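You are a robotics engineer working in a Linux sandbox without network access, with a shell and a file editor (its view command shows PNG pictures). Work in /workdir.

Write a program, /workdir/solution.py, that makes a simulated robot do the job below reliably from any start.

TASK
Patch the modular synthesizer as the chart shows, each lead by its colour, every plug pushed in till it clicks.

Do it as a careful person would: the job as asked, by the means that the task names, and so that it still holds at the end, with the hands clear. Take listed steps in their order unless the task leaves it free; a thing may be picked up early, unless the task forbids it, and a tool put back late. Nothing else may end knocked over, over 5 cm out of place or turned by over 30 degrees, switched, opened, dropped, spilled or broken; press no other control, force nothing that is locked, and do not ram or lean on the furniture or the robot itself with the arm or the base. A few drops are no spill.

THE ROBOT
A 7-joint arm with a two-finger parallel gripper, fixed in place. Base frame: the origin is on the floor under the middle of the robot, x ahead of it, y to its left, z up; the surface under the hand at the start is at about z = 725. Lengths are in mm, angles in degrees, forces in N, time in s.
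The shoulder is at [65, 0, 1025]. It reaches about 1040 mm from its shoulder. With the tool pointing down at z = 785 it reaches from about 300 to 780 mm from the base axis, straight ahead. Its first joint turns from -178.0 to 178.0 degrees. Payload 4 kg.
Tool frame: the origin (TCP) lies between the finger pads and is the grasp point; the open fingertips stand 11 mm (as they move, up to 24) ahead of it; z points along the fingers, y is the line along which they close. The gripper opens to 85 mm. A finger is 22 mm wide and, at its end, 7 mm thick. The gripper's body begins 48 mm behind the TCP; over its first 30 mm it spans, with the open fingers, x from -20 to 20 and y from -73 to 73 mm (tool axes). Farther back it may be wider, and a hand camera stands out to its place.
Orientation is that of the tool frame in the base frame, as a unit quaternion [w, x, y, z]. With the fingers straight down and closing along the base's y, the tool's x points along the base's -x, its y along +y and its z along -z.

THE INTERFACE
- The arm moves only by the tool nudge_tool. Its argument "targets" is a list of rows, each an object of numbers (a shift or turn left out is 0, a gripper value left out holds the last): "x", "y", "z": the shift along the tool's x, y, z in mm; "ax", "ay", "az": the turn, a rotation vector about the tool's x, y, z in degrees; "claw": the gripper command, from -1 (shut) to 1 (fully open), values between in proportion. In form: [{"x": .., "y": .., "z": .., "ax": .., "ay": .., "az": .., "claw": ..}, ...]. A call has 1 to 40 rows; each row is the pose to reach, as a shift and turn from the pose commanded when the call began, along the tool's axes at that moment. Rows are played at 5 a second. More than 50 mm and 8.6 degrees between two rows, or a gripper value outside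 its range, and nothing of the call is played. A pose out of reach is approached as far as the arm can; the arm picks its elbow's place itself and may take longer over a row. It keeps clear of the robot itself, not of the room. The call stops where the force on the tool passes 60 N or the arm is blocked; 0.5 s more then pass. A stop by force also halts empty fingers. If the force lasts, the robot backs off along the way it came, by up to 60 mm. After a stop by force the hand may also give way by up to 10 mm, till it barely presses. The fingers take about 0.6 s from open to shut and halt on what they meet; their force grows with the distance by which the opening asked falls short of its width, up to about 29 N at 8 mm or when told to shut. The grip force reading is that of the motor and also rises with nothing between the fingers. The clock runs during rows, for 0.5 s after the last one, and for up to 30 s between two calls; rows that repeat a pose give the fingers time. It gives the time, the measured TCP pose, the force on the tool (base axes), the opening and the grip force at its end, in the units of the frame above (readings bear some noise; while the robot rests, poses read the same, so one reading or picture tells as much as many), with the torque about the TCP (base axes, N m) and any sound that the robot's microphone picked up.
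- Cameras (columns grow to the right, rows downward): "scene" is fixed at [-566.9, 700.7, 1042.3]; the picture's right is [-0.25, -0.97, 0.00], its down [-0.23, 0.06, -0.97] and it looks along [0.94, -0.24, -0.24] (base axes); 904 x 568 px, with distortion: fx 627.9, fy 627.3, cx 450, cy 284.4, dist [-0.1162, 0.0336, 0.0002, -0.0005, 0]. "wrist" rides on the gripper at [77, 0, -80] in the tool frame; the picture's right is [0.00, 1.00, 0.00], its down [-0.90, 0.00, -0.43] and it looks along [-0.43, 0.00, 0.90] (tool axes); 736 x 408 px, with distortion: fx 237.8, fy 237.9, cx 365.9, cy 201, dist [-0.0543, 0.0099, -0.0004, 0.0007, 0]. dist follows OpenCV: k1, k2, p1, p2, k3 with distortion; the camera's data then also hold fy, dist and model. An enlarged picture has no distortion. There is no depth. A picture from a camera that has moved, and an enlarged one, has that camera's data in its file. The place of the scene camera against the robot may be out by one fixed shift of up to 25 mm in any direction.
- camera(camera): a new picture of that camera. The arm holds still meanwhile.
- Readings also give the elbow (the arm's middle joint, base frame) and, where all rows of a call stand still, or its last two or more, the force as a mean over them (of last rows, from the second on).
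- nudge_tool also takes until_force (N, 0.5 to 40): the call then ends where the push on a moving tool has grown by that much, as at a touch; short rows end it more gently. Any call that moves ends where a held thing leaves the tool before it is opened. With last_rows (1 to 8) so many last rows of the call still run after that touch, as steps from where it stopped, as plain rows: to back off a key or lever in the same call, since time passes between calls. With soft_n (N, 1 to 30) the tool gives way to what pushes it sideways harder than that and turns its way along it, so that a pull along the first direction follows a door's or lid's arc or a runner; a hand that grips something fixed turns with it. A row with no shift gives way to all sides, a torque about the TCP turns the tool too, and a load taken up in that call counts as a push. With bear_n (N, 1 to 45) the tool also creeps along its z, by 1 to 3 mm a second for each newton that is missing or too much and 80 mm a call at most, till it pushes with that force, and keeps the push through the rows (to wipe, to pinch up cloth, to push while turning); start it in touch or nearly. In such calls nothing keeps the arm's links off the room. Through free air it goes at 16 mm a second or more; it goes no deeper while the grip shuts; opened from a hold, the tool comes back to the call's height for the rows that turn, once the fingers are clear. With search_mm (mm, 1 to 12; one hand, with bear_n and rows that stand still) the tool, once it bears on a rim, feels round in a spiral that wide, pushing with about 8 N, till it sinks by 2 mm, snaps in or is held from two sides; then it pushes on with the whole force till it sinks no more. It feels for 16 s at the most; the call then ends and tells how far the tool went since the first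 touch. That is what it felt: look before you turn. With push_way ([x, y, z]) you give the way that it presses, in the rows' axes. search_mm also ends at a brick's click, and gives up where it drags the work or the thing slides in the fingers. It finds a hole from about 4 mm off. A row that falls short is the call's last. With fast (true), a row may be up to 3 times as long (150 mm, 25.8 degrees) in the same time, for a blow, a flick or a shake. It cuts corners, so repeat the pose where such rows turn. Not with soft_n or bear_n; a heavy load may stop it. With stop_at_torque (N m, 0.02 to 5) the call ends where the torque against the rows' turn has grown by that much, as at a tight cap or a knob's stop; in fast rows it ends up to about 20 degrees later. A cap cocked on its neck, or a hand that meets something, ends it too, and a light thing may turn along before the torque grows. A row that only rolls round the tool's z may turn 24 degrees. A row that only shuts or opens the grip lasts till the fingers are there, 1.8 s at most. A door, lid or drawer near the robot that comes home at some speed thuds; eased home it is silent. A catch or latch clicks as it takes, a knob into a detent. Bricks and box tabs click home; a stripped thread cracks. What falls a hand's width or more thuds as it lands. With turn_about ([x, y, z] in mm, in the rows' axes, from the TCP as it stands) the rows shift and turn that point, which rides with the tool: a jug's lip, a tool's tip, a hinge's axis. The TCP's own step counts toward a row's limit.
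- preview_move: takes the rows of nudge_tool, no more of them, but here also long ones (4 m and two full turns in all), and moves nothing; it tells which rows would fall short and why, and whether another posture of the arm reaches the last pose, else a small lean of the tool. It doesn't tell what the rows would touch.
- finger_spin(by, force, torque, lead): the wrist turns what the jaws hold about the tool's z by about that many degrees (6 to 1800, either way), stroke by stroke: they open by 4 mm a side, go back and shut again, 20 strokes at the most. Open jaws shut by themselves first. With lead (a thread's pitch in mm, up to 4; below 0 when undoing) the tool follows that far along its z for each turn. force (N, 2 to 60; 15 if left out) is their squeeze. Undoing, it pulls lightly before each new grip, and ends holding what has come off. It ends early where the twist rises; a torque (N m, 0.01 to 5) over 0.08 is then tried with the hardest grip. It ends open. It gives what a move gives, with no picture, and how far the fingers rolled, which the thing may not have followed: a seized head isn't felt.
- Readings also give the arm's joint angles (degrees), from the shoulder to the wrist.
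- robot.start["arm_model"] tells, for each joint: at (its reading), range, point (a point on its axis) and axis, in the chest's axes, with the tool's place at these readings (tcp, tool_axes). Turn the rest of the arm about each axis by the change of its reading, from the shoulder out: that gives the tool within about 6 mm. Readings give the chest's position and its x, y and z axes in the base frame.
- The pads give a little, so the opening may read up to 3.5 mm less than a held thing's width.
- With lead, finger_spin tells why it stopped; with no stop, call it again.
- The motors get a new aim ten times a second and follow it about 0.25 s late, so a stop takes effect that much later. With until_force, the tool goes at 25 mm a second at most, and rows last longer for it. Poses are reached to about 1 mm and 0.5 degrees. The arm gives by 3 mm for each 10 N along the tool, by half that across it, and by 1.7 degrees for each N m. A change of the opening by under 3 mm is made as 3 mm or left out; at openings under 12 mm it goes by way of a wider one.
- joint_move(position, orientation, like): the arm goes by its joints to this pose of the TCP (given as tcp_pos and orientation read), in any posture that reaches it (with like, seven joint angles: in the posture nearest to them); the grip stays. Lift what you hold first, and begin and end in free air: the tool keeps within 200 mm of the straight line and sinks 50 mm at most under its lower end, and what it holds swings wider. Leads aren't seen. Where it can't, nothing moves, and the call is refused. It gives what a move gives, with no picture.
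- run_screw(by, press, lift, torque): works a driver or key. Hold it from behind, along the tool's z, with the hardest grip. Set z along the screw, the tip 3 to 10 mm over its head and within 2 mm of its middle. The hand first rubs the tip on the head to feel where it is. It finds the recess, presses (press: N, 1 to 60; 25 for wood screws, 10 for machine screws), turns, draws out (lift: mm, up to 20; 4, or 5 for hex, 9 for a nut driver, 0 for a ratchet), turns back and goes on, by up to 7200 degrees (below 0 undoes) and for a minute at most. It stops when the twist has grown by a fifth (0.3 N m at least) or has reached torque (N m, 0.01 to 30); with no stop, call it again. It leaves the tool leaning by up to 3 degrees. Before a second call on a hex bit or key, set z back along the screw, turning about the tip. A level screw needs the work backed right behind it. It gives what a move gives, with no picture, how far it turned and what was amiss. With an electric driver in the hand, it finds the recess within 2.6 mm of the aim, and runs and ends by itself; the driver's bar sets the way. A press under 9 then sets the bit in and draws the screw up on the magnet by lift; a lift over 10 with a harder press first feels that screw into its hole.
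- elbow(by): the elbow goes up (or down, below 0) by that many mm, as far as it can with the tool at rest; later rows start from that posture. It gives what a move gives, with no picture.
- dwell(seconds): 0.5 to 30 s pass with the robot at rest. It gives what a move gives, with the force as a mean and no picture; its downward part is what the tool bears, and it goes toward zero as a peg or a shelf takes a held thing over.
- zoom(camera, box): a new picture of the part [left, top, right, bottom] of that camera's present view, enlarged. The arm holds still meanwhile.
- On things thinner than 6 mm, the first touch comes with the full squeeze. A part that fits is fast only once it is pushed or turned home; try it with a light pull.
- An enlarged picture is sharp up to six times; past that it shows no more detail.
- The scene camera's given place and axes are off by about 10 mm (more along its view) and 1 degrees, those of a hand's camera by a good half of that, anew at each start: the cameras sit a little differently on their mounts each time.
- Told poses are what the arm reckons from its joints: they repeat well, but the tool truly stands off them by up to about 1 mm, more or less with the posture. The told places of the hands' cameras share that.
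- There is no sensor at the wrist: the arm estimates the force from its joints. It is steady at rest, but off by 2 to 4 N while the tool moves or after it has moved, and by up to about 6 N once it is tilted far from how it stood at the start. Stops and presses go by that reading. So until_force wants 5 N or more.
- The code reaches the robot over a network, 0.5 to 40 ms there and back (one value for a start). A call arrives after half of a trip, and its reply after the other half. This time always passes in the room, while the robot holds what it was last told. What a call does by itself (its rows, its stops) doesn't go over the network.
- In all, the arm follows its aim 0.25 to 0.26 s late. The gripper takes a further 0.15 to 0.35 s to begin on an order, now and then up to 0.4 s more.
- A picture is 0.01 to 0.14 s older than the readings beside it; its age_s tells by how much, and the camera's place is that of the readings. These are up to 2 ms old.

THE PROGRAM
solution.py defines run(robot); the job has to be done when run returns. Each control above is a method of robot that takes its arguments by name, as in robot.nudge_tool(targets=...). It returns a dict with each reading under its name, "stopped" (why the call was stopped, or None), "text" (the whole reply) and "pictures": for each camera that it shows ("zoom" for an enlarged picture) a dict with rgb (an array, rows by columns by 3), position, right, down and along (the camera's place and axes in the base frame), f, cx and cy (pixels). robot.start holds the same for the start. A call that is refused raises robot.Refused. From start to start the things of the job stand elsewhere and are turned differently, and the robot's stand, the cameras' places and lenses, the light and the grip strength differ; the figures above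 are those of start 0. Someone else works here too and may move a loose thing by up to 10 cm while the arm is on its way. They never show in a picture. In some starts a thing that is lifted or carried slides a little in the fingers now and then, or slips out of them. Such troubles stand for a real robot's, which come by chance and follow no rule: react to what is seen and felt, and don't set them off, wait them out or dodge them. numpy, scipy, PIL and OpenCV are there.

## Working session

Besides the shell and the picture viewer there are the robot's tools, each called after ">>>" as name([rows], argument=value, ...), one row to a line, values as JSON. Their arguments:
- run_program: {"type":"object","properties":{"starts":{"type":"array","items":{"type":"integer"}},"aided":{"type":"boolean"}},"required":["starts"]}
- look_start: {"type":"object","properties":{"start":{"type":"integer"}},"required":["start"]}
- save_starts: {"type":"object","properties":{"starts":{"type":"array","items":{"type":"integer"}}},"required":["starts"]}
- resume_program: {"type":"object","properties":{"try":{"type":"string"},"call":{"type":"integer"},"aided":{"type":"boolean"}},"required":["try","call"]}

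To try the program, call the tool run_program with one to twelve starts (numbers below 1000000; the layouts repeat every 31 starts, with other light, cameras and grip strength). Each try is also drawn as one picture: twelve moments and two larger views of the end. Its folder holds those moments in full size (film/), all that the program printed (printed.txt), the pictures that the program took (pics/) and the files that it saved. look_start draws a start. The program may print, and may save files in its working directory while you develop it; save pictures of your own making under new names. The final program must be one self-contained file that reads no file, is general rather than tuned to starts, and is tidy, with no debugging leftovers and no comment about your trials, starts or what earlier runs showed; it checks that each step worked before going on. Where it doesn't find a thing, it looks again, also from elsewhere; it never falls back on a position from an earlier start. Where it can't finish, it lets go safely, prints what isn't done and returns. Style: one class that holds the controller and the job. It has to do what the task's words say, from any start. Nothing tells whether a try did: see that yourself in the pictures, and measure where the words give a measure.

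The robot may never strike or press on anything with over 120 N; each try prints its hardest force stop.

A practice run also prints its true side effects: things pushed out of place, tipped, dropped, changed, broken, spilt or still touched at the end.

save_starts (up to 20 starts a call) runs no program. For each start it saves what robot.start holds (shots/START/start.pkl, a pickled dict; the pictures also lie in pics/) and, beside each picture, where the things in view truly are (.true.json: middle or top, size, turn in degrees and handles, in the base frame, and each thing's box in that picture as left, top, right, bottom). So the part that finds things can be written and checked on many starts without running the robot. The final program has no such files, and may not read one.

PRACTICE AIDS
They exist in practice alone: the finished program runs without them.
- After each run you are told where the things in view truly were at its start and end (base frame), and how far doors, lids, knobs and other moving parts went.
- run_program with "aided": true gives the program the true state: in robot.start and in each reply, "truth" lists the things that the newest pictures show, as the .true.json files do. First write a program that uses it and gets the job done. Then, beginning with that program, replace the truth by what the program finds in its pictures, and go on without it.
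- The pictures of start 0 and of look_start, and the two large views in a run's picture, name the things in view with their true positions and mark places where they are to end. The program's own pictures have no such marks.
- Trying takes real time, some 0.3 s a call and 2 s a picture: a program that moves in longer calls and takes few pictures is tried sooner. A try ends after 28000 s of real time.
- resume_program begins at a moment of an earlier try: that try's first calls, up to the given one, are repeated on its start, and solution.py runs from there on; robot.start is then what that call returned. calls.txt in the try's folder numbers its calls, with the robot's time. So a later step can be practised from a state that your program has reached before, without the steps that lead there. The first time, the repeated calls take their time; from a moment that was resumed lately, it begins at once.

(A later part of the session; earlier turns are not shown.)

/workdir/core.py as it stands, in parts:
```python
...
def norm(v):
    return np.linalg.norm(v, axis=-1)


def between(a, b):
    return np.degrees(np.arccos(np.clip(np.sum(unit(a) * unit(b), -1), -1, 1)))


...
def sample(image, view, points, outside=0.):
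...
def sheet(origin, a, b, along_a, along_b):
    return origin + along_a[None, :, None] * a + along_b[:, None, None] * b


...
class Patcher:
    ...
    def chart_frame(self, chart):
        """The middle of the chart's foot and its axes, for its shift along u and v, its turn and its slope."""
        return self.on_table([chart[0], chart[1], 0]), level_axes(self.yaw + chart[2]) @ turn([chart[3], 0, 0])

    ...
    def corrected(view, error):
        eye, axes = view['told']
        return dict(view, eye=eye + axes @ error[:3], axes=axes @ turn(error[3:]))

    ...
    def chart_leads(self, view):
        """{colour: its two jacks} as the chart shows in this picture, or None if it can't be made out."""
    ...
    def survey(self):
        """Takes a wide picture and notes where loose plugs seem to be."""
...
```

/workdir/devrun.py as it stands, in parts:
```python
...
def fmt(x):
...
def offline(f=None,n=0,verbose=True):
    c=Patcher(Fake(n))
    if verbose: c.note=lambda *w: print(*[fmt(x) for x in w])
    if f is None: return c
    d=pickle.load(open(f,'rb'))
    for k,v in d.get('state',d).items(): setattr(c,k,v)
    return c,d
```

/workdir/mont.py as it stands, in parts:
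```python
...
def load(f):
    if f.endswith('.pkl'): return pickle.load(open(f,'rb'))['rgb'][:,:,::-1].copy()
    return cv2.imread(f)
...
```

```bash
cd /workdir && sed -n 860,1400p core.py; cat devrun.py; cat t.py; cat solution.py
```

```text
    def hand_mask(self, view):
        """1 where the picture isn't covered by the fingers."""
        p, r = self.pose()
        mask = np.ones(view['rgb'].shape[:2], np.uint8)
        for low, high in hand_boxes(self.opening)[:7] + [[-2], [2]]:
            corners = np.stack(np.meshgrid(*zip(low, high)), -1).reshape(-1, 3)
            pixels = np.clip(project(view, p + corners @ r.T), -5000, 5000).astype(np.int32)
            cv2.fillConvexPoly(mask, cv2.convexHull(pixels), 0)
        return mask

    def thick_places(self, view, colour):
        """Where the colour is as thick as a plug: (likeness, place if resting, place by its size), likeliest first."""
        thick = cv2.distanceTransform(np.uint8(self.tint(view, colour) > 0.5) * self.hand_mask(view), cv2.DIST_L2, 5)
        thick = cv2.GaussianBlur(thick, (0, 0), 0.4 + view['f'] / 600)
        scale = view['f'] / max(self.table_place(view['eye'])[2], 80)
        j, i = np.nonzero((thick == cv2.dilate(thick, disc(int(8 * scale) | 1))) & (thick > 1.5))
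        if not len(i):
            return []
        order = np.argsort(-thick[j, i])[:400]
        sight, size = rays(view, np.column_stack([i, j])[order]), thick[j, i][order] / view['f']
        depth = np.full(len(sight), 40.)
        for _ in range(25):
            points = view['eye'] + depth[:, None] * sight
            depth += (np.minimum(self.support(points), self.chart_distance(points) + 4) - 6) / norm(sight)
        u, v, _ = self.table_place(points).T
        likely = (size * depth > 3.3) & (size * depth < 12) & (np.abs(u) < 440) & (np.abs(v) < 330)
        likely &= self.chart_distance(points) > 3
        for jack in (jack for jack, c in self.plugged.items() if c == colour):
            likely &= norm(np.cross(self.on_panel(JACKS[jack] + 12 * UP) - view['eye'], unit(sight))) > 12
        tilt, around = (a.ravel() for a in np.meshgrid([0, -0.7, 0.7], np.arange(24) * np.pi / 12))
        ways = np.tile(np.column_stack([np.cos(tilt) * np.cos(around), np.cos(tilt) * np.sin(around), np.sin(tilt)]), (3, 1))
        slides = np.repeat([-5, 0, 5], len(tilt))[:, None] * ways
        places = []
        for k in np.nonzero(likely)[0][:60]:
            match = self.plug_match(view, colour, points[k] + slides, ways, 2.)
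            places.append((match.max(), points[k] + slides[match.argmax()],
                           view['eye'] + sight[k] * min(depth[k], 6 / size[k])))
        places.sort(key=lambda place: -place[0])
        return [a for k, a in enumerate(places) if a[0] > 0.28 and all(norm(a[1] - b[1]) > 18 for b in places[:k])]

    def laid_flat(self, view, colour, middle, way):
        """The plug as it would lie flat on the table along the same lines of sight, and how well that fits."""
        ends = np.array([middle + 15 * way, middle - 15 * way]) - view['eye']
        ends = view['eye'] + ends * (self.on_table([0, 0, 6]) - view['eye'])[2] / ends[:, 2:]
        middle, way = ends.mean(0), unit(ends[0] - ends[1])
        side = np.cross(UP, way)
        middle, way, share = self.trace_plug(view, middle, way, [1.5 * way, side, 0.5 * UP], [0.04 * side])
        return middle, way, np.sqrt(share * max(self.plug_match(view, colour, middle[None], way[None], 0.7)[0], 0))

    def examine(self, colour, point):
        """Looks closely at a place; gives the plug of this colour that shows there, or None."""
        view = self.close_up(point, 75)
        for _, resting, by_size in self.thick_places(view, colour)[:3]:
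            if norm(np.cross(resting - view['eye'], unit(point - view['eye']))) < 22:
                middle, way, (match,) = self.search_plug([view], colour, np.array([resting, by_size]))
                lying = self.laid_flat(view, colour, middle, way)
                flat = lying[2] > max(match - 0.04, 0.6) and self.support(lying[0]) > 4
                if flat:
                    middle, way, match = lying
                self.show('examine_' + colour, view, [(match, middle, way)])
                if match > 0.5:
                    return dict(colour=colour, middle=middle, way=way, match=match, flat=flat, views=[view])
        return None

    def survey(self):
        """Takes a wide picture and notes where loose plugs seem to be."""
        self.overview = self.picture()
        for colour in self.patch:
            new = [place[:2] for place in self.thick_places(self.overview, colour)]
            old = [(0.9 * like, place) for like, place in self.loose.get(colour, [])
                   if all(norm(place - other) > 25 for _, other in new)]
            self.loose[colour] = sorted(new + old, key=lambda hint: -hint[0])[:4]

    def plugs_in_sight(self, colour):
        self.survey()
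        places = self.thick_places(self.overview, colour)[:5]
        self.show('survey_' + colour, self.overview, marks=[place[1] for place in places])
        found = []
        for _, resting, _ in places:
            if len(found) + list(self.plugged.values()).count(colour) < 2:
                plug = self.examine(colour, resting)
                if plug and all(norm(plug['middle'] - other['middle']) > 11 for other in found):
                    found.append(plug)
        self.note('in sight', colour, [p[0] for p in places], [(p['match'], p['flat'], self.table_place(p['middle']), p['way'] @ level_axes(self.yaw)) for p in found])
        return found

    def confirm(self, plug):
        """Looks at a plug from a second side, and places it by both pictures."""
        first = plug['views'][0]
        ray = unit(first['eye'] - plug['middle'])
        if not self.look_at(plug['middle'], 250, lambda t, r: 3 * np.maximum(28 - between(t, ray), 0)
                            + 30 * np.abs(t @ plug['way'])):
            return False
        view = self.close_up(plug['middle'], 80)
        along = plug['middle'] + np.arange(-24, 61, 3.)[:, None] * ray
        thick = cv2.distanceTransform(np.uint8(self.tint(view, plug['colour']) > 0.5), cv2.DIST_L2, 5)
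        likely = sample(thick, view, along) * (self.support(along) > 2)
        views = [view, first]
        middle, way, match = self.search_plug(views, plug['colour'], np.array([plug['middle'], along[likely.argmax()]]))
        self.note('confirm', match, self.table_place(middle), way @ level_axes(self.yaw))
        self.show('confirm_' + plug['colour'], view, [(match[0], middle, way)])
        plug.update(middle=middle, way=way, match=match.min(), views=views)
        return match.min() > 0.45

    def find_plugs(self, colour):
        """Yields lists of the loose plugs of a colour, as seen from one place after another."""
        hints = [place for like, place in self.loose.get(colour, [])[:2] if like > 0.4]
        if len(hints) == 2 and norm(hints[0] - hints[1]) < 150:
            hints = [np.mean(hints, 0)]
        stations = [self.on_table([u, v, 20]) for u, v in ((0, -110), (-230, 0), (230, 0), (-190, -160), (190, -160),
                                                           (0, 30), (-250, 130), (250, 130))]
        last = hints[0] if hints else self.origin
        for place in hints + sorted(stations, key=lambda station: norm(station - last)):
            if self.look_at(place, 310):
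                yield self.plugs_in_sight(colour)

    def clutter(self, view, points, colours):
        """How much of leads of these colours a picture shows at each point."""
        on_table = self.support(points) > self.table_place(points)[..., 2] - 1
        return np.max([sample(self.tint(view, c), view, points) * (on_table if c == 'white' else 1) for c in colours], 0)

    def covered(self, plug):
        """How far other leads lie over a plug or where the fingertips would come down beside it, from 0 to 1."""
        way, side = plug['way'], unit(np.cross(plug['way'], UP + 1e-3))
        others = [c for c in self.patch if c != plug['colour']]
        beside = sheet(plug['middle'] - 3 * UP, way, side, np.arange(-13., 3), np.r_[-17:-7, 8:18])
        over = sheet(plug['middle'] + 4 * UP, way, side, np.arange(-20., 13), np.arange(-3., 4))
        return min(1, 4 * sum(self.clutter(plug['views'][0], grid, others).mean() for grid in (beside, over)))

    # ---- Choosing how to hold a plug

    @staticmethod
    def in_hand(angle):
        """Middle and way of a plug in the tool's axes, when the fingers meet it at this angle from behind.

        The fingertips' lower corner stands 5 mm beyond the plug's axis, so just clear of a table.
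        """
        sin, cos = np.sin(np.radians(angle)), np.cos(np.radians(angle))
        way = np.array([sin, 0, cos])
        return [-11, 0, 24] + 5 * np.array([cos, 0, -sin]) + (11.5 - 5 * cos / sin) * way, way

    @staticmethod
    def holding(held, middle, axes):
        """The tool's poses that put a held plug at middle, with its way as the z and the hand's y as the y of axes."""
        r = axes @ frame(held[1], np.cross([0, 1., 0], held[1])).T
        return middle - r @ held[0], r

    def grasps(self, plug, angles):
        """Tool poses that take the plug, the poses from which they are approached, and the holds."""
        way, middle = plug['way'], plug['middle']
        roll = np.radians(np.arange(0, 360, 15.))
        level = frame(way, UP + 1e-3)
        tops = np.vstack([np.cos(roll)[:, None] * level[:, 0] + np.sin(roll)[:, None] * level[:, 1], self.normal()])
        out = []
        for angle in angles:
            held = self.in_hand(abs(angle))
            p, r = self.holding(held, middle, frame(way, tops))
            if angle < 0:
                r = r * [-1, -1, 1]
                held = held[0] * [-1, 1, 1], held[1] * [-1, 1, 1]
            room = self.room(p, r, OPEN)
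            backs = unit(frame(way, tops)[..., 0] - r[..., 2])
            for k in np.nonzero(room > -2.5)[0]:
                grasp = p[k] + frame(way, tops[k])[:, 0] * max(0.8 - room[k], 0)
                cost = 10 * max(0.5 - room[k], 0) + 0.1 * between(tops[k], UP)
                out.append(dict(p=grasp, r=r[k], hover=grasp + 55 * backs[k], held=held, cost=cost, angle=angle))
        if not out:
            return []
        p, hover, r = (np.array([g[key] for g in out]) for key in ('p', 'hover', 'r'))
        q, reach = self.posture(p, r, self.joints())
        free = np.minimum(self.room(p, r, OPEN), self.room(hover, r, OPEN)) > 0
        reach += self.brushing(p, r, OPEN) + 0.3 * self.postures(hover, r)[1].min(1)
        for g, q, reach, free in zip(out, q, reach, free):
            g.update(q=q, cost=g['cost'] + reach if free else np.inf)
        return sorted((g for g in out if np.isfinite(g['cost'])), key=lambda g: g['cost'])

    def seatings(self, jack, held, r_now, near):
        """The ways of setting a held plug into a jack, the cheapest first."""
        n, axes = self.normal(), panel_axes(self.yaw)
        lean = np.radians(np.arange(0, 360, 10.))
        tops = np.cos(lean)[:, None] * axes[:, 0] + np.sin(lean)[:, None] * axes[:, 1]
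        p, r = self.holding(held, self.on_panel(JACKS[jack]) + (TIP - SEATED) * n, frame(-n, tops))
        q, cost = self.posture(p, r, near)
        way = r_now @ held[1]
        untwisted = turn(unit(np.cross(way, -n)) * np.radians(between(way, -n))) @ r_now
        twist = between(r[..., 1], untwisted[:, 1])
        tip = self.on_panel(JACKS[jack]) + 10 * n
        sight = unit(p + r @ self.told_mount[0] + (10 + SEATED) * n - tip)[:, None]
        hidden = 5 * np.maximum(6 - self.clearance(tip + sight * np.arange(15, 130, 6)[:, None]).min(1), 0)
        for other in self.plugged:
            mast = self.on_panel(JACKS[other] + np.arange(5, 60, 6)[:, None] * UP) - tip
            aside = norm(mast - sight * np.maximum(np.sum(mast * sight, -1, keepdims=True), 0)).min(1)
            hidden += 3 * np.maximum(12 - aside, 0)
        cost += (0.2 * twist + hidden + self.brushing(p, r, OPEN) + 0.3 * self.postures(p + 100 * n, r)[1].min(1)
                 + np.where(self.room(p, r, OPEN) > 0, 0, np.inf))
        return [dict(p=p[k], r=r[k], q=q[k], cost=cost[k], lean=np.degrees(lean[k]), twist=twist[k])
                for k in np.argsort(cost) if np.isfinite(cost[k])]

    def way_to_jack(self, start, near, seating):
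        above = seating['p'] + 95 * self.normal(), seating['r']
        return self.route(start, near, above, seating['q'], HOLDING)

    def plan(self, plug, jacks):
        """The cheapest grasps of a plug from which it can go straight into one of the jacks."""
        grasps = [(g['cost'] + STEEPNESS[g['angle']], g) for g in self.grasps(plug, STEEPNESS)]
        plans = []
        for cost, grasp in sorted(grasps, key=lambda pair: pair[0])[:4]:
            for jack in jacks:
                far = 0.1 * norm(self.on_panel(JACKS[jack]) - plug['middle'])
                plans += [(cost + far + seating['cost'], grasp, jack, seating)
                          for seating in self.seatings(jack, grasp['held'], grasp['r'], grasp['q'])[:7:3]]
        return sorted(plans, key=lambda plan: plan[0])

    def resting_places(self, colour, held, start, near):
        """Tool poses and postures that lay a held plug on the table where it is easy to take again, the best first."""
        middle, way = start[0] + start[1] @ held[0], start[1] @ held[1]
        u, v, heading = (a.ravel() for a in np.meshgrid(np.arange(-320, 321, 32.), np.arange(-155, 120, 27.),
                                                        np.arange(24) * np.pi / 12))
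        middles = self.on_table(np.column_stack([u, v, 0 * u + 7]))
        ways = np.column_stack([np.cos(heading), np.sin(heading), 0 * u])
        cost = 0.15 * norm(middles - middle) + 0.2 * between(ways, way)
        for jack in (jack for jack, c in self.plugged.items() if c == colour):
            cost += np.maximum(norm(middles - 60 * ways - self.on_panel(JACKS[jack] + 50 * UP)) - 210, 0)
        body = middles[:, None] + np.array([-45, -30, -15, 0, 15, 30])[:, None] * ways[:, None]
        cost[self.clearance(body + 20 * UP).min(1) < 24] = np.inf
        best = np.argsort(cost)[:900]
        middles, ways, cost = middles[best], ways[best], cost[best]
        beside = (middles[:, None, None] + np.arange(-20, 21, 4)[:, None] * ways[:, None, None]
                  + np.arange(-20, 21, 4)[:, None, None] * np.cross(ways, UP)[:, None, None])
        others = [c for c in self.patch if c != colour]
        cost += 200 * self.clutter(self.overview, beside - 4 * UP, others).mean((1, 2))
        for swung in (-0.3, 0.3):
            p, r = self.holding(self.in_hand(33), middles, frame(ways @ about_z(swung), UP))
            cost += 0.4 * self.postures(p, r)[1].min(1) + 10 * np.maximum(0.5 - self.room(p, r, OPEN), 0)
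        up = np.sign((start[1] @ np.cross(held[1], [0, 1, 0]))[2] * -1) * UP
        p, r = self.holding(held, middles, frame(ways, up))
        p[:, 2] += np.clip(1 - self.room(p, r, OPEN), 0, 6)
        q, reach = self.posture(p, r, near)
        cost += reach + np.where(self.room(p, r, OPEN) > 0, 0, np.inf)
        return [(cost[k], p[k], r[k], q[k]) for k in np.argsort(cost)[:40:4] if np.isfinite(cost[k])]
< truncated lines 241-304 >
...  there = self.route(self.aim, self.joints(), (grasp['hover'], grasp['r']), grasp['q'], OPEN)
            if np.isfinite(cost) and there and self.in_reach(there + [(grasp['p'], grasp['r'])]):
                self.note('TURN ROUND', cost, grasp['angle'], grasp['q'])
                held = self.take(plug, grasp, there)
                if held:
                    self.set_down(plug['colour'], held)
                return True
        return False

    def fit_held(self, view, colour, middle, way, y):
        """Where a picture shows the plug that was last at this place between the pads, which close along y."""
        across, pinch = np.cross(y, way), middle - 6 * way
        tinted = None if colour == 'white' else colour

        def merit(fit):
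            return fit[2] + self.plug_match(view, tinted, fit[0][None], fit[1][None], 0.8)[0]

        kept = self.trace_plug(view, middle, way, [0.3 * way, 0.2 * across, 0.4 * y], [0.008 * across, 0.01 * y])
        fits = [(merit(kept) + 0.12, kept)]
        slide, tilt, side = (a.reshape(-1, 1) for a in np.meshgrid(
            np.arange(-9, 12.1, 0.75), np.radians(np.arange(-36, 55, 3)), [-0.6, 0, 0.6]))
        ways = np.cos(tilt) * way + np.sin(tilt) * across
        middles = pinch + (6 + slide) * ways + side * y
        score = self.plug_match(view, tinted, middles, ways, 0.8)
        score -= 0.04 * np.sqrt(np.abs(slide[:, 0]) / 3 + np.abs(tilt[:, 0]) / 0.15)
        for _ in range(3):
            k = score.argmax()
            aside = np.cross(y, ways[k])
            fit = self.trace_plug(view, middles[k], ways[k], [2 * ways[k], 1.2 * aside, 0.6 * y], [0.08 * aside, 0.02 * y])
            fits.append((merit(fit) - 0.002 * between(fit[1], way), fit))
            score[norm(middles + TIP * ways - middles[k] - TIP * ways[k]) < 3] = -np.inf
        return max(fits, key=lambda fit: fit[0])[1]

    def look_at_held(self, colour, held):
        """The hold as a picture shows it, how well the plug shows, and the picture."""
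        p, r = self.pose()
        view = self.close_up(p + r @ (held[0] + 3 * held[1]), 58)
        middle, way, match = self.fit_held(view, colour, p + r @ held[0], r @ held[1], r[:, 1])
        now = r.T @ (middle - p), r.T @ way
        self.note('held', match, 'tip', now[0] + TIP * now[1], 'angle', np.degrees(np.arctan2(now[1][0], now[1][2])), np.degrees(now[1][1]), 'was', held[0] + TIP * held[1], np.degrees(np.arctan2(held[1][0], held[1][2])))
        self.show('held_' + colour, view, [(match, middle, way)])
        return now, match, view

    # ---- Plugging in

    def clicked(self):
        return 'snap' in str(self.reading.get('heard', '')) or 'click' in str(self.reading.get('heard', ''))

    def tip_place(self, held, jack):
        """Where the held plug's tip is, from the jack, in the panel's axes."""
        p, r = self.pose()
        return (p + r @ (held[0] + TIP * held[1]) - self.on_panel(JACKS[jack])) @ panel_axes(self.yaw)

    def line_up(self, held, target, **options):
        """Stands the held plug square to the panel with its tip at target."""
        n = self.normal()
        p, r = self.holding(held, target + TIP * n, frame(-n, np.cross(self.aim[1][:, 1], -n)))
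        return self.move((p, r), **options)

    def hole_in(self, view, jack):
        """Where a picture shows the jack, on the panel, or None."""
        rings = self.find_rings(view, 3.5, [jack], 0.55)
        return self.onto_panel(view, rays(view, rings[jack])[0]) if rings else None

    def onto_panel(self, view, ray):
        return view['eye'] + ray * ((self.origin - view['eye']) @ self.normal()) / (ray @ self.normal())

    def enter(self, colour, jack, held):
        """Sets the held plug's pin into the jack. Gives the hold, or None if the pin didn't go in."""
        n, hole = self.normal(), self.on_panel(JACKS[jack])
        aim = np.zeros(3)
        self.line_up(held, hole + 12 * n, step=18, settle=1)
        for lengthwise, sideways in ((1.5, 0), (-3, 0), (1.5, 1.5), (0, -3), (0, 0)):
            if not self.holds():
                return None
            held, match, view = self.look_at_held(colour, held)
            if between(held[1], UP) > 52 or held[0][2] + TIP * held[1][2] < 36:
                return None
            seen = self.hole_in(view, jack)
            if seen is not None and not aim.any():
                aim = 0.7 * (seen - hole)
            if norm((self.tip_place(held, jack) - aim @ panel_axes(self.yaw))[:2]) > 0.7:
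                self.line_up(held, hole + aim + 8 * n, step=4, settle=1)
            self.note('above', self.tip_place(held, jack), seen is not None, aim @ panel_axes(self.yaw), self.force() @ panel_axes(self.yaw))
            self.line_up(held, hole + aim - 9 * n, step=2.5, settle=1, until_force=8)
            self.note('touch', self.tip_place(held, jack), self.force() @ panel_axes(self.yaw), self.reading.get('heard'))
            if self.tip_place(held, jack)[2] < -3:
                return held
            touching, match, view = self.look_at_held(colour, held)
            seen = self.hole_in(view, jack)
            p, r = self.pose()
            tip = p + r @ (touching[0] + TIP * touching[1])
            if seen is not None and match > 0.45 and abs((tip - hole) @ n) < 2.5:
                miss = self.onto_panel(view, tip - view['eye']) - seen
                aim = tip - n * ((tip - hole) @ n) - hole - miss
                self.note('missed by', miss @ panel_axes(self.yaw))
            else:
                aim = aim + lengthwise * np.cross(n, r[:, 1]) + sideways * r[:, 1]
            held = touching
            self.move((p + 10 * n, r), step=5, settle=1)
        return None

    def push(self, held, jack, most):
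        """Pushes the plug on into its jack till it clicks, slides in the fingers, or the force grows too large."""
        n = self.normal()
        for travel in (8, 3, 3, 3, 3, 3):
            self.shift(-travel * n, step=2, settle=1)
            self.note('push', self.tip_place(held, jack), self.force() @ panel_axes(self.yaw), self.reading.get('heard'))
            if self.clicked():
                return True
            if self.force() @ n > most or self.tip_place(held, jack)[2] < -SEATED + 2 * (most < 30):
                break
        return False

    def press_home(self, jack):
        """Shuts the fingers behind the barrel of a plug that stands in its jack, and pushes on its shoulder."""
        n = self.normal()
        middle, way = self.in_hand(30)
        held = middle + 17.5 * way, way
        if self.line_up(held, self.on_panel(JACKS[jack]) - DETENT * n, step=8, settle=1):
            opening = self.fingers(0)
            self.note('on shoulder', opening)
            return 3 < opening < 13.5 and self.push(held, jack, 36)
        return False

    def release(self):
        self.move(self.pose(), step=3)
        self.fingers(OPEN)

    def withdraw(self):
        z = self.aim[1][:, 2]
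        p, r = self.aim[0] - 30 * z, self.aim[1]
        self.move((p, r), (p + 80 * unit(self.normal() - z), r), step=20)

    def insert(self, colour, jack, held):
        """Carries the held plug to the jack and pushes it home; tells whether it clicked."""
        self.raise_elbow()
        for seating in self.seatings(jack, held, self.aim[1], self.joints())[:14:2]:
            onward = self.way_to_jack(self.aim, self.joints(), seating)
            if onward and self.in_reach(onward + [(seating['p'], seating['r'])]):
                self.note('carry', seating['lean'], seating['twist'], seating['cost'], self.joints())
                entered = self.move(*onward, step=25, swing=7) and self.enter(colour, jack, held)
                break
        else:
            entered = None
        if not entered:
            self.note('NOT ENTERED', self.reading['opening'])
            self.shift(UP * np.clip(150 - self.table_place(self.aim[0])[2], 0, 70))
            if self.holds():
                self.set_down(colour, held)
            self.fingers(OPEN)
            return False
        done = self.push(entered, jack, 22)
        self.release()
        for _ in range(2):
            if not done:
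                done = self.press_home(jack)
                self.release()
        self.note('INSERTED' if done else 'FAILED', colour, jack, self.joints(), self.reading['t'])
        if done:
            self.plugged[jack] = colour
        self.withdraw()
        return done

    def plug_in(self, colour, jacks):
        """Takes a loose plug of the colour and puts it into one of the jacks."""
        for plugs in self.find_plugs(colour):
            costs = [min([p[0] for p in self.plan(plug, jacks)] + [150]) + 100 * self.covered(plug) for plug in plugs]
            self.note('costs', costs, [self.covered(plug) for plug in plugs])
            for k in np.argsort(costs):
                plug = plugs[k]
                if not (plug['flat'] or self.confirm(plug)):
                    continue
                self.raise_elbow()
                for cost, grasp, jack, seating in self.plan(plug, jacks)[:10]:
                    hover, lifted = (grasp['hover'], grasp['r']), (grasp['p'] + 50 * UP, grasp['r'])
                    there = self.route(self.aim, self.joints(), hover, grasp['q'], OPEN)
                    onward = there and self.way_to_jack(lifted, grasp['q'], seating)
                    if onward and self.in_reach(there + [(grasp['p'], grasp['r']), lifted] + onward + [(seating['p'], seating['r'])]):
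                        self.note('plan', cost, grasp['angle'], grasp['q'], jack, seating['lean'], seating['twist'], seating['q'])
                        held = self.take(plug, grasp, there)
                        return bool(held) and self.insert(colour, jack, held)
                if self.turn_round(plug):
                    return False
                self.note('NO PLAN')
        return False

    def run(self):
        self.fingers(OPEN)
        if not self.find_synthesizer() or not self.read_chart():
            return
        for u in (240, -240):
            self.look_at(self.on_table([u, -30, 0]), 330)
            self.survey()
        for colour in ('white', 'yellow', 'orange', 'purple', 'blue', 'red', 'green'):
            for _ in range(5):
                jacks = [j for j in self.patch[colour] if j not in self.plugged]
                if jacks and self.reading['t'] < 620:
                    self.note('=====', colour, jacks, self.reading['t'])
                    self.plug_in(colour, jacks)
                    self.show('scene', None)
        print('plugged', len(self.plugged))


def run(robot):
    Patcher(robot).run()
import sys, os, time, pickle, traceback
import numpy as np, cv2
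from core import *
def fmt(x):
    if isinstance(x,(float,np.floating)): return '%.2f'%x
    if isinstance(x,np.ndarray):
        if x.ndim==0: return fmt(float(x))
        if x.ndim>1: return '['+' '.join(fmt(a) for a in x)+']'
        m=np.abs(x).max(initial=0); f='%.0f' if len(x)==7 else '%.2f' if m<=1.5 else '%.1f'
        return '['+' '.join(f%a for a in x)+']'
    if isinstance(x,(list,tuple)): return '('+' '.join(fmt(a) for a in x)+')'
    return str(x)
def overlay(c,view,plugs=(),marks=()):
    im=view['rgb'][:,:,::-1].copy()
    for m,mid,way in plugs:
        pts,_,_=c.outline(mid[None],way[None],view['eye'])
        for x,y in project(view,pts[0]): cv2.circle(im,(int(x*8),int(y*8)),8,(255,0,255),-1,cv2.LINE_AA,3)
        x,y=project(view,mid); cv2.putText(im,'%.2f'%m,(int(x)+40,int(y)),0,.6,(255,255,0),2)
    for m in marks:
        x,y=project(view,m); cv2.circle(im,(int(x),int(y)),14,(255,0,255),1)
    return im
class Counter:
    def __init__(s,r): s.r=r; s.n=0; s.start=r.start; s.Refused=r.Refused
    def __getattr__(s,k):
        f=getattr(s.r,k)
        def g(**kw):
            s.n+=1; return f(**kw)
        return g
STATE=('origin','yaw','mount_error','chart','patch','plugged','loose','opening','aim')
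class Dev(Patcher):
    def __init__(s,robot):
        s.log=open('log.txt','w'); s.k=0; os.makedirs('d',exist_ok=True); s.t0=time.time()
        super().__init__(Counter(robot))
    def state(s): return {k:getattr(s,k) for k in STATE if hasattr(s,k)}
    def note(s,*w):
        print('%d'%s.robot.n,*[fmt(x) for x in w],file=s.log,flush=True)
        if w[0]=='=====': pickle.dump(s.state(),open('d/state%d.pkl'%s.robot.n,'wb'))
    def show(s,name,view,plugs=(),marks=()):
        if view is None:
            sc=s.make_view(s.first['pictures']['scene'] if hasattr(s,'first') else s.robot.start['pictures']['scene'],False)
            x,y=project(sc,s.on_table([0,-40,80])); h=sc['f']*330/norm(s.origin-sc['eye'])
            box=[int(max(0,x-h)),int(max(0,y-h*.6)),int(min(904,x+h)),int(min(568,y+h*.6))]
            view=s.make_view(s.robot.zoom(camera='scene',box=box)['pictures']['zoom'],False)
        n='d/%04d_%s'%(s.robot.n,name)
        cv2.imwrite(n+'.jpg',overlay(s,view,plugs,marks))
        pickle.dump(dict(view={k:v for k,v in view.items() if k in('rgb','f','fy','cx','cy','dist','told','eye','axes')},plugs=list(plugs),pose=s.pose(),state=s.state()),open(n+'.pkl','wb'))
def run(robot):
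    c=Dev(robot)
    try: c.run()
    except Exception:
        traceback.print_exc(file=c.log); print(traceback.format_exc()[-600:])
    print('real %.0f cpu %.0f calls %d'%(time.time()-c.t0,time.process_time(),c.robot.n)); c.log.close()
class Fake:
    Refused=Exception
    def __init__(s,n=0): s.start=pickle.load(open('/workdir/shots/%d/start.pkl'%n,'rb'))
def offline(f=None,n=0,verbose=True):
    c=Patcher(Fake(n))
    if verbose: c.note=lambda *w: print(*[fmt(x) for x in w])
    if f is None: return c
    d=pickle.load(open(f,'rb'))
    for k,v in d.get('state',d).items(): setattr(c,k,v)
    return c,d
from devrun import *
for s in (2,12,19,0):
  d=pickle.load(open(f'runs/010_start{s}/survey.pkl','rb'))
  c=offline(n=s); c.origin,c.yaw=d['origin'],d['yaw']; c.note=lambda *w:None; c.chart_leads(c.corrected(d['views'][3],d['mount']))
  c.patch={k:0 for k in list(HUES)+['white']}; c.hand_mask=lambda v:1
  for i,cols in ((5,('white','red','yellow')),(9,('green','purple','orange'))):
   v=c.corrected(d['views'][i],d['mount']); c.overview=v
   for col in cols:
    T=c.thick_places(v,col)
    for like,a,b in T[:1]:
        m,w,sc=c.search_plug([v],col,np.array([a,b])); m,w,fl=c.laid_flat(v,col,m,w); plug=dict(middle=m,way=w,colour=col,views=[v]); t1=time.time(); P=c.plan(plug,[(1,1),(3,0)]); t2=time.time()
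        G=c.grasps(plug,(75,90,-75)); R=c.resting_places(col,G[0]['held'],(G[0]['p'],G[0]['r']),G[0]['q'])
        print(s,col,fmt([t[0] for t in T]),fmt(c.table_place(m)),fmt(w@level_axes(c.yaw)),fmt([sc[0],fl,c.covered(plug)]),fmt([(p[0],p[1]['angle'],p[3]['lean']) for p in P[:1]]),G[0]['angle'],fmt([R[0][0],c.table_place(R[0][1]),R[0][2]@G[0]['held'][1]@level_axes(c.yaw)]),'%.2f %.2f'%(t2-t1,time.time()-t2))
import sys
sys.path.insert(0,'/workdir')
from devrun import run
```

```bash
cd /workdir && sed -n 1098,1168p core.py; ls runs; ls runs/011_start2 | head -30
```

```text
        cost += reach + np.where(self.room(p, r, OPEN) > 0, 0, np.inf)
        return [(cost[k], p[k], r[k], q[k]) for k in np.argsort(cost)[:40:4] if np.isfinite(cost[k])]

    # ---- Taking a plug

    def take(self, plug, grasp, path):
        """Goes over the plug, looks at it once more, and lifts it. Gives the hold, or None."""
        colour = plug['colour']
        if not self.move(*path, settle=1):
            return None
        view = self.close_up(plug['middle'], 55)
        middle, way, match = self.refit_plug([view] + plug['views'], colour, plug['middle'], plug['way'], 1.)
        lying = self.laid_flat(view, colour, middle, way)
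        if norm(lying[0] - middle) < 2 and between(lying[1], way) < 5:
            middle, way = lying[:2]
        self.note('hover', match, lying[2], self.table_place(middle), way @ level_axes(self.yaw), self.joints())
        self.show('hover_' + colour, view, [(match[0], middle, way)])
        if match[0] < 0.45:
            return None
        plug.update(middle=middle, way=way)
        same = [g for g in self.grasps(plug, [grasp['angle']]) if between(g['r'][:, 1], grasp['r'][:, 1]) < 20]
        if not same:
            return None
        grasp = min(same, key=lambda g: g['cost'] + between(g['r'][:, 1], grasp['r'][:, 1]))
        near = grasp['p'] + unit(grasp['hover'] - grasp['p']) * 14
        if self.move((near, grasp['r']), step=18):
            self.move((grasp['p'], grasp['r']), step=5, settle=1, until_force=12)
        p, r = self.pose()
        self.note('at grasp', (p - grasp['p']) @ level_axes(self.yaw), self.force())
        if norm(p - grasp['p']) < 4:
            opening = self.fingers(0)
            self.note('shut', opening, self.reading['finger_force'])
            if 9 < opening < 13.5:
                self.shift(50 * UP, step=18, settle=1)
                held = r.T @ (middle - p) * [1, 0, 1], unit(r.T @ way * [1, 0, 1])
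                return self.look_at_held(colour, held)[0]
            self.fingers(OPEN)
        self.move((grasp['hover'], grasp['r']))
        return None

    def holds(self):
        return 9 < self.reading['opening'] < 13.5

    def set_down(self, colour, held):
        """Lays the held plug on the table where it is easy to take again."""
        for cost, p, r, q in self.resting_places(colour, held, self.aim, self.joints()):
            behind = p + 35 * UP - 25 * r @ held[1], r
            path = self.route(self.aim, self.joints(), behind, q, HOLDING)
            if path and self.in_reach(path + [(p, r)]):
                self.note('set down', cost, self.table_place(p), r @ held[1] @ level_axes(self.yaw))
                if self.move(*path, (p + 12 * UP, r), step=25, swing=7):
                    self.move((p, r), step=5, settle=1, until_force=10)
                break
        p, r = self.pose()
        self.loose[colour] = [(1., p + r @ held[0])]
        self.fingers(OPEN)
        self.shift(50 * unit(UP - r[:, 2]), step=20)

    def turn_round(self, plug):
        """Takes a plug that lies awkwardly from above and lays it down anew; tells whether it was tried."""
        options = [(g['cost'] + 0.2 * abs(abs(g['angle']) - 75), g) for g in self.grasps(plug, (45, 60, 75, 90, -75, -60))]
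        options = sorted(options, key=lambda pair: pair[0])[:5]
        options = [(cost + min([place[0] for place in self.resting_places(plug['colour'], g['held'], (g['p'], g['r']), g['q'])],
                               default=np.inf), g) for cost, g in options]
        for cost, grasp in sorted(options, key=lambda pair: pair[0]):
            there = self.route(self.aim, self.joints(), (grasp['hover'], grasp['r']), grasp['q'], OPEN)
            if np.isfinite(cost) and there and self.in_reach(there + [(grasp['p'], grasp['r'])]):
                self.note('TURN ROUND', cost, grasp['angle'], grasp['q'])
                held = self.take(plug, grasp, there)
                if held:
                    self.set_down(plug['colour'], held)
002_start1
004_start1
005_start1
006_start1
007_start1
008_start1
009_start0
009_start12
009_start2
010_start0
010_start11
010_start12
010_start17
010_start19
010_start2
011_start12
011_start19
011_start2
calls.txt
d
film
film.png
log.txt
pics
printed.txt
solution.py
```

```bash
cd /workdir && ls shots/12 shots/12/pics; python3 - <<'E'
import json,glob
f=glob.glob('shots/12/pics/*scene*.true.json')[0]
print(open(f).read()[:2500])
E
ls runs/010_start12 runs/010_start12/pics | head -40
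```

```text
shots/12:
pics
start.pkl

shots/12/pics:
000_scene.json
000_scene.png
000_scene.true.json
000_wrist.json
000_wrist.png
000_wrist.true.json
{"time_s": 0.0, "things": [{"name": "patch lead", "centre": [641.0, -77.0, 729.0], "corners": [[693.0, -19.0, 730.0], [560.0, -118.0, 731.0], [584.0, -148.0, 731.0], [711.0, -44.0, 733.0]], "top_z": 733.0, "box": [220, 430, 362, 532]}, {"name": "patch plug", "centre": [543.0, -133.0, 731.0], "size": [12.0, 12.0, 48.0], "yaw": 130.0, "tilt": 90, "foot_top_z": [724.0, 738.0], "box": [359, 429, 390, 453]}, {"name": "patch plug", "centre": [567.0, -163.0, 731.0], "size": [12.0, 12.0, 48.0], "yaw": 130.0, "tilt": 90, "foot_top_z": [724.0, 738.0], "box": [340, 412, 371, 436]}, {"name": "patch lead", "centre": [757.0, -235.0, 728.0], "corners": [[792.0, -169.0, 727.0], [765.0, -159.0, 727.0], [709.0, -313.0, 731.0], [745.0, -325.0, 731.0]], "top_z": 731.0, "box": [177, 345, 263, 440]}, {"name": "patch plug", "centre": [702.0, -333.0, 731.0], "size": [12.0, 12.0, 48.0], "yaw": -1.0, "tilt": 90, "foot_top_z": [725.0, 737.0], "box": [259, 330, 276, 353]}, {"name": "patch plug", "centre": [738.0, -346.0, 731.0], "size": [12.0, 12.0, 48.0], "yaw": 32.0, "tilt": 90, "foot_top_z": [725.0, 737.0], "box": [236, 327, 254, 349]}, {"name": "patch lead", "centre": [146.0, -563.0, 728.0], "corners": [[199.0, -488.0, 731.0], [81.0, -601.0, 727.0], [100.0, -623.0, 727.0], [225.0, -516.0, 731.0]], "top_z": 731.0, "box": [557, 229, 620, 269]}, {"name": "patch plug", "centre": [215.0, -473.0, 731.0], "size": [12.0, 12.0, 48.0], "yaw": 124.0, "tilt": 90, "foot_top_z": [725.0, 737.0], "box": [560, 266, 577, 280]}, {"name": "patch plug", "centre": [241.0, -501.0, 731.0], "size": [12.0, 12.0, 48.0], "yaw": 107.0, "tilt": 90, "foot_top_z": [725.0, 737.0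], "box": [542, 258, 558, 271]}, {"name": "patch lead", "centre": [492.0, -50.0, 728.0], "corners": [[537.0, 15.0, 727.0], [511.0, 24.0, 727.0], [433.0, -120.0, 731.0], [467.0, -138.0, 731.0]], "top_z": 731.0, "box": [378, 432, 466, 558]}, {"name": "patch plug", "centre": [423.0, -140.0, 731.0], "size": [12.0, 12.0, 48.0], "yaw": 128.0, "tilt": 90, "foot_top_z": [725.0, 737.0], "box": [462, 416, 479, 445]}, {"name": "patch plug", "centre": [456.0, -157.0, 731.0], "size": [12.0, 12.0, 48.0], "yaw": 139.0, "tilt": 90, "foot_top_z": [725.0, 737.0], "box": [434, 407, 452, 434]}, {"name": "patch lead", "centre": [238.0, -650.0, 728.0], "corners": [[309.0, -591.0, 731.0], [164.0, -673.0, 727.0], [174.0, -700.0, 727.0], [326.0, -625.0, 731.0]], "top_z": 731.0, "box": [492, 210, 569, 241]}, {"name": "patch plug", "centre": [346.0, -615.0, 731.0],
runs/010_start12:
calls.txt
film
film.png
log.txt
pics
printed.txt
solution.py
survey.pkl

runs/010_start12/pics:
000_scene.json
000_scene.png
000_wrist.json
000_wrist.png
004_wrist.json
004_wrist.png
007_zoom.json
007_zoom.png
012_zoom.json
012_zoom.png
015_zoom.json
015_zoom.png
019_zoom.json
019_zoom.png
022_zoom.json
022_zoom.png
025_wrist.json
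025_wrist.png
026_zoom.json
026_zoom.png
030_zoom.json
030_zoom.png
033_wrist.json
033_wrist.png
034_zoom.json
034_zoom.png
037_wrist.json
037_wrist.png
038_zoom.json
```

View /workdir/runs/011_start12/film.png

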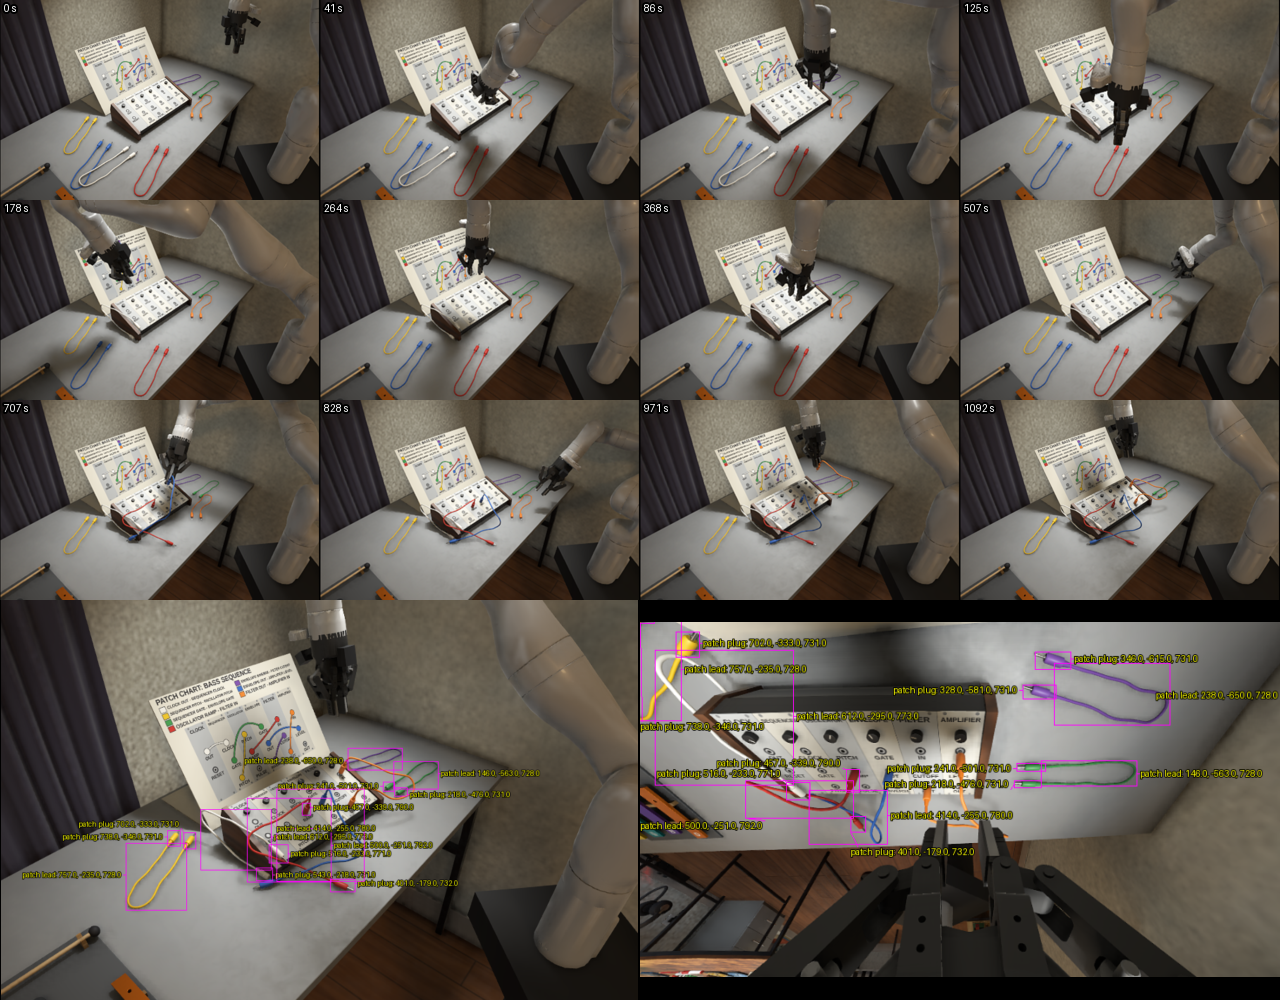

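```bash
cd /workdir && cat > t2.py <<'E'
from devrun import *
ims=[]
for s in (2,12,19,0):
  d=pickle.load(open(f'runs/010_start{s}/survey.pkl','rb'))
  c=offline(n=s); c.origin,c.yaw=d['origin'],d['yaw']; c.note=lambda *w:None; v=c.corrected(d['views'][3],d['mount']); c.chart_leads(v)
  print(s,fmt(c.chart[:2]),np.degrees(c.chart[2:]))
  foot,axes=c.chart_frame(c.chart)
  g=sheet(foot,axes[:,0],axes[:,1],np.arange(-300.,300),np.arange(360.,-40,-1))
  im=sample(v['rgb'],v,g)[:,:,::-1].copy()
  for x in (-200,200): cv2.line(im,(300+x,0),(300+x,400),(255,0,255),1)
  for y in (0,300): cv2.line(im,(0,360-y),(600,360-y),(255,0,255),1)
  ims.append(im)
cv2.imwrite('m.jpg',np.vstack([np.hstack(ims[:2]),np.hstack(ims[2:])]))
E
python3 t2.py
```

```text
2 [75.5 171.2] [ 0.71891252 62.95058533]
12 [45.7 167.5] [ 3.98255405 62.43594647]
19 [0.0 150.0] [ 0. 63.]
0 [47.5 182.6] [-9.2775941  62.74901247]
```

View /workdir/m.jpg

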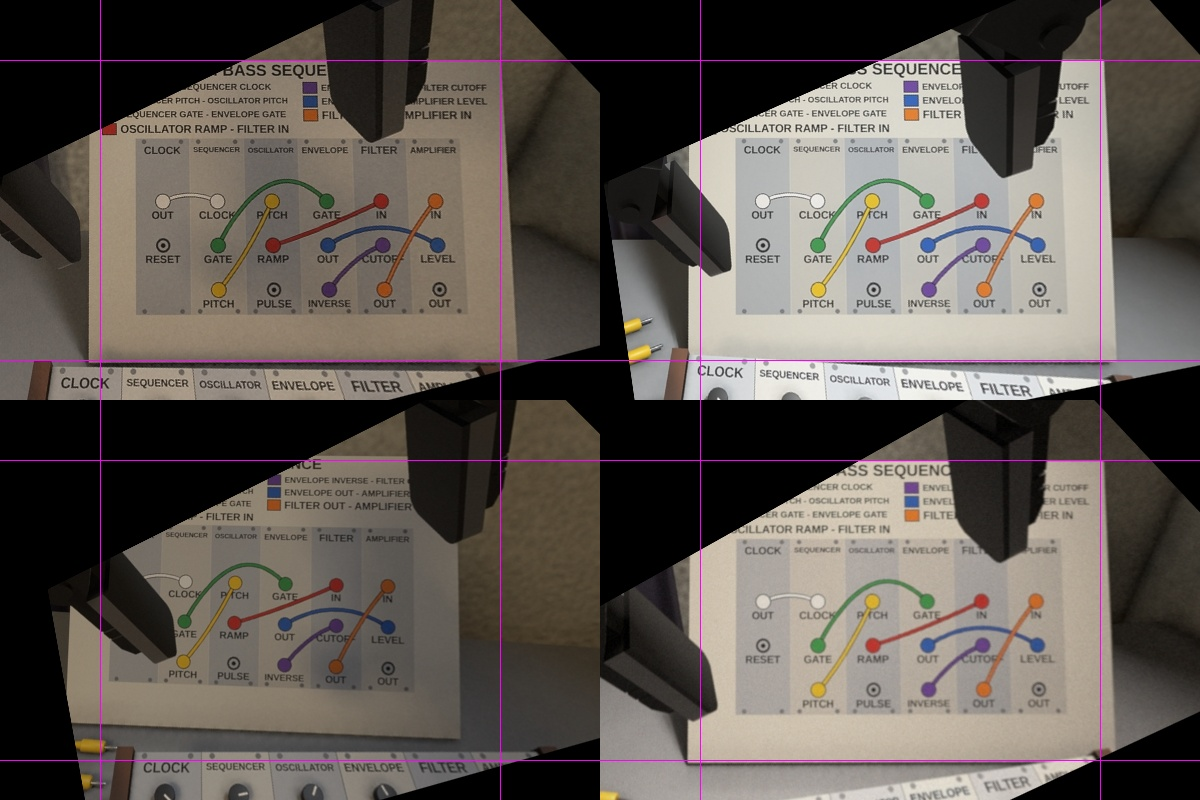

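```bash
cd /workdir && cat > t2.py <<'E'
from devrun import *
import json,glob
# how far are all plugs from the shoulder
for s in range(31):
    c=offline(n=s)
    T=json.load(open(glob.glob(f'shots/{s}/pics/*scene*.true.json')[0]))['things']
    P=[t for t in T if t['name']=='patch plug']
    d=sorted(int(norm((np.array(t['centre'])-c.shoulder)[:2])) for t in P)
    print(s,len(P),d[:3],d[-5:],fmt(c.shoulder),fmt(c.links), [ (t['name'],t['centre']) for t in T if 'synth' in t['name']][:1])
E
python3 t2.py
```

```text
0 10 [296, 329, 462] [552, 595, 620, 686, 712] [60.1 -0.0 1024.9] [420.8 314.4 309.7] []
1 10 [414, 452, 469] [546, 571, 608, 682, 719] [60.0 0.2 1024.8] [420.7 314.4 309.3] []
2 10 [247, 274, 355] [444, 486, 522, 566, 594] [59.9 0.0 1024.8] [420.7 314.5 309.4] []
3 10 [367, 402, 415] [593, 595, 602, 700, 730] [60.0 -0.0 1024.9] [420.7 314.4 309.6] []
4 10 [347, 383, 385] [496, 560, 594, 639, 671] [59.9 -0.1 1024.9] [420.8 314.4 309.7] []
5 10 [434, 471, 536] [574, 645, 675, 677, 712] [60.2 0.1 1024.7] [420.9 314.4 309.4] []
6 10 [444, 475, 528] [597, 641, 678, 698, 736] [60.0 -0.0 1024.9] [420.8 314.4 309.5] []
7 10 [338, 366, 375] [588, 591, 625, 714, 746] [59.9 0.1 1024.9] [420.8 314.4 309.5] []
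8 10 [400, 422, 427] [518, 529, 560, 672, 701] [60.1 -0.1 1024.7] [420.8 314.4 309.4] []
9 10 [301, 311, 322] [488, 550, 586, 649, 686] [59.9 -0.1 1024.7] [420.8 314.4 309.5] []
10 10 [477, 495, 539] [632, 665, 688, 748, 784] [59.8 -0.0 1024.8] [420.7 314.5 309.5] []
11 10 [453, 490, 561] [598, 671, 703, 753, 788] [59.8 0.0 1024.8] [420.9 314.4 309.4] []
12 10 [388, 425, 497] [532, 597, 678, 723, 761] [60.2 0.1 1024.8] [420.8 314.4 309.4] []
13 10 [388, 407, 422] [479, 499, 514, 699, 731] [59.9 -0.1 1024.7] [420.8 314.4 309.5] []
14 10 [295, 322, 385] [517, 566, 603, 625, 649] [59.9 0.1 1024.6] [420.8 314.4 309.4] []
15 10 [375, 381, 397] [463, 521, 557, 657, 690] [60.2 -0.0 1024.8] [420.8 314.4 309.5] []
16 10 [499, 530, 535] [613, 623, 658, 807, 844] [60.0 0.1 1024.8] [420.8 314.4 309.4] []
17 10 [435, 455, 529] [588, 622, 660, 706, 737] [60.0 -0.0 1024.7] [420.8 314.5 309.4] []
18 10 [426, 464, 468] [568, 589, 624, 676, 706] [59.9 -0.0 1024.8] [420.7 314.4 309.5] []
19 10 [439, 475, 512] [627, 676, 681, 712, 719] [59.9 -0.1 1024.9] [420.7 314.4 309.4] []
20 10 [506, 508, 542] [600, 629, 630, 786, 845] [59.9 -0.1 1024.8] [420.7 314.4 309.6] []
21 10 [342, 380, 433] [489, 562, 589, 605, 639] [60.0 0.0 1024.7] [420.8 314.4 309.4] []
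22 10 [383, 398, 472] [505, 618, 624, 652, 662] [60.1 -0.0 1024.9] [420.8 314.3 309.5] []
23 10 [506, 507, 537] [593, 615, 629, 762, 793] [60.1 0.1 1024.6] [420.8 314.4 309.3] []
24 10 [403, 428, 437] [515, 566, 594, 629, 653] [60.1 0.1 1024.9] [420.8 314.4 309.6] []
25 10 [396, 431, 483] [545, 645, 674, 732, 751] [59.9 0.1 1024.6] [420.7 314.4 309.4] []
26 10 [335, 336, 361] [450, 459, 475, 647, 684] [60.1 -0.1 1024.9] [420.7 314.4 309.6] []
27 10 [403, 441, 491] [588, 592, 638, 737, 774] [60.1 -0.0 1024.7] [420.7 314.4 309.6] []
28 10 [256, 266, 293] [450, 509, 536, 590, 615] [60.0 0.0 1024.9] [420.7 314.4 309.3] []
29 10 [237, 261, 338] [433, 495, 523, 556, 596] [59.9 0.0 1024.7] [420.8 314.5 309.4] []
30 10 [413, 423, 448] [576, 608, 609, 709, 741] [60.1 -0.1 1024.8] [420.8 314.4 309.6] []
```

```bash
cd /workdir && cat > t2.py <<'E'
from devrun import *
import json,glob
for s in range(31):
    c=offline(n=s)
    T=json.load(open(glob.glob(f'shots/{s}/pics/*scene*.true.json')[0]))['things']
    out=[]
    for i,t in enumerate(T):
        if t['name']=='patch lead': lead=t
        if t['name']=='patch plug':
            p=np.array(t['centre']); d=(p-c.shoulder)[:2]
            if norm(d)>690:
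                w=np.array([np.cos(np.radians(t['yaw'])),np.sin(np.radians(t['yaw']))])
                out.append((int(norm(d)),t['yaw'],int(np.degrees(np.arctan2(d[1],d[0]))),'lead dir',int(between(p[:2]-np.array(lead['centre'][:2]),d))))
    print(s,out)
E
python3 t2.py
```

```text
0 [(712, 85.0, 77, 'lead dir', 125)]
1 [(719, 83.0, 28, 'lead dir', 87)]
2 []
3 [(700, -99.0, 74, 'lead dir', 112), (730, 63.0, 73, 'lead dir', 95)]
4 []
5 [(712, 48.0, 18, 'lead dir', 102)]
6 [(698, 91.0, 66, 'lead dir', 97), (736, 133.0, 66, 'lead dir', 78)]
7 [(714, -107.0, 73, 'lead dir', 103), (746, -112.0, 72, 'lead dir', 86)]
8 [(701, 94.0, 80, 'lead dir', 119)]
9 []
10 [(748, 73.0, 72, 'lead dir', 117), (784, 107.0, 72, 'lead dir', 97)]
11 [(753, 19.0, 23, 'lead dir', 122), (788, 52.0, 22, 'lead dir', 101), (703, 14.0, 27, 'lead dir', 110)]
12 [(723, -1.0, -27, 'lead dir', 91), (761, 32.0, -27, 'lead dir', 72)]
13 [(699, 35.0, 33, 'lead dir', 107), (731, 31.0, 32, 'lead dir', 92)]
14 []
15 [(690, 83.0, 62, 'lead dir', 111)]
16 [(807, 95.0, 64, 'lead dir', 87), (844, 128.0, 64, 'lead dir', 68)]
17 [(706, 54.0, 71, 'lead dir', 135), (737, 87.0, 69, 'lead dir', 114)]
18 [(706, 93.0, 77, 'lead dir', 116)]
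19 [(712, 8.0, -29, 'lead dir', 94), (719, -32.0, -66, 'lead dir', 90)]
20 [(786, 63.0, 75, 'lead dir', 95), (845, 80.0, 76, 'lead dir', 66)]
21 []
22 []
23 [(762, 6.0, 24, 'lead dir', 136), (793, 39.0, 23, 'lead dir', 116)]
24 []
25 [(732, 26.0, 68, 'lead dir', 160), (751, 59.0, 66, 'lead dir', 138)]
26 []
27 [(737, 77.0, 72, 'lead dir', 113), (774, 113.0, 72, 'lead dir', 92)]
28 []
29 []
30 [(709, 58.0, 73, 'lead dir', 122), (741, -155.0, 72, 'lead dir', 102)]
```

```bash
cd /workdir && python3 - <<'E'
import cv2,numpy as np
ims=[cv2.resize(cv2.imread(f'shots/{s}/pics/000_scene.png'),(678,426)) for s in (16,20,23,11)]
cv2.imwrite('m.jpg',np.vstack([np.hstack(ims[:2]),np.hstack(ims[2:])]))
E
```

```text
(no output)
```

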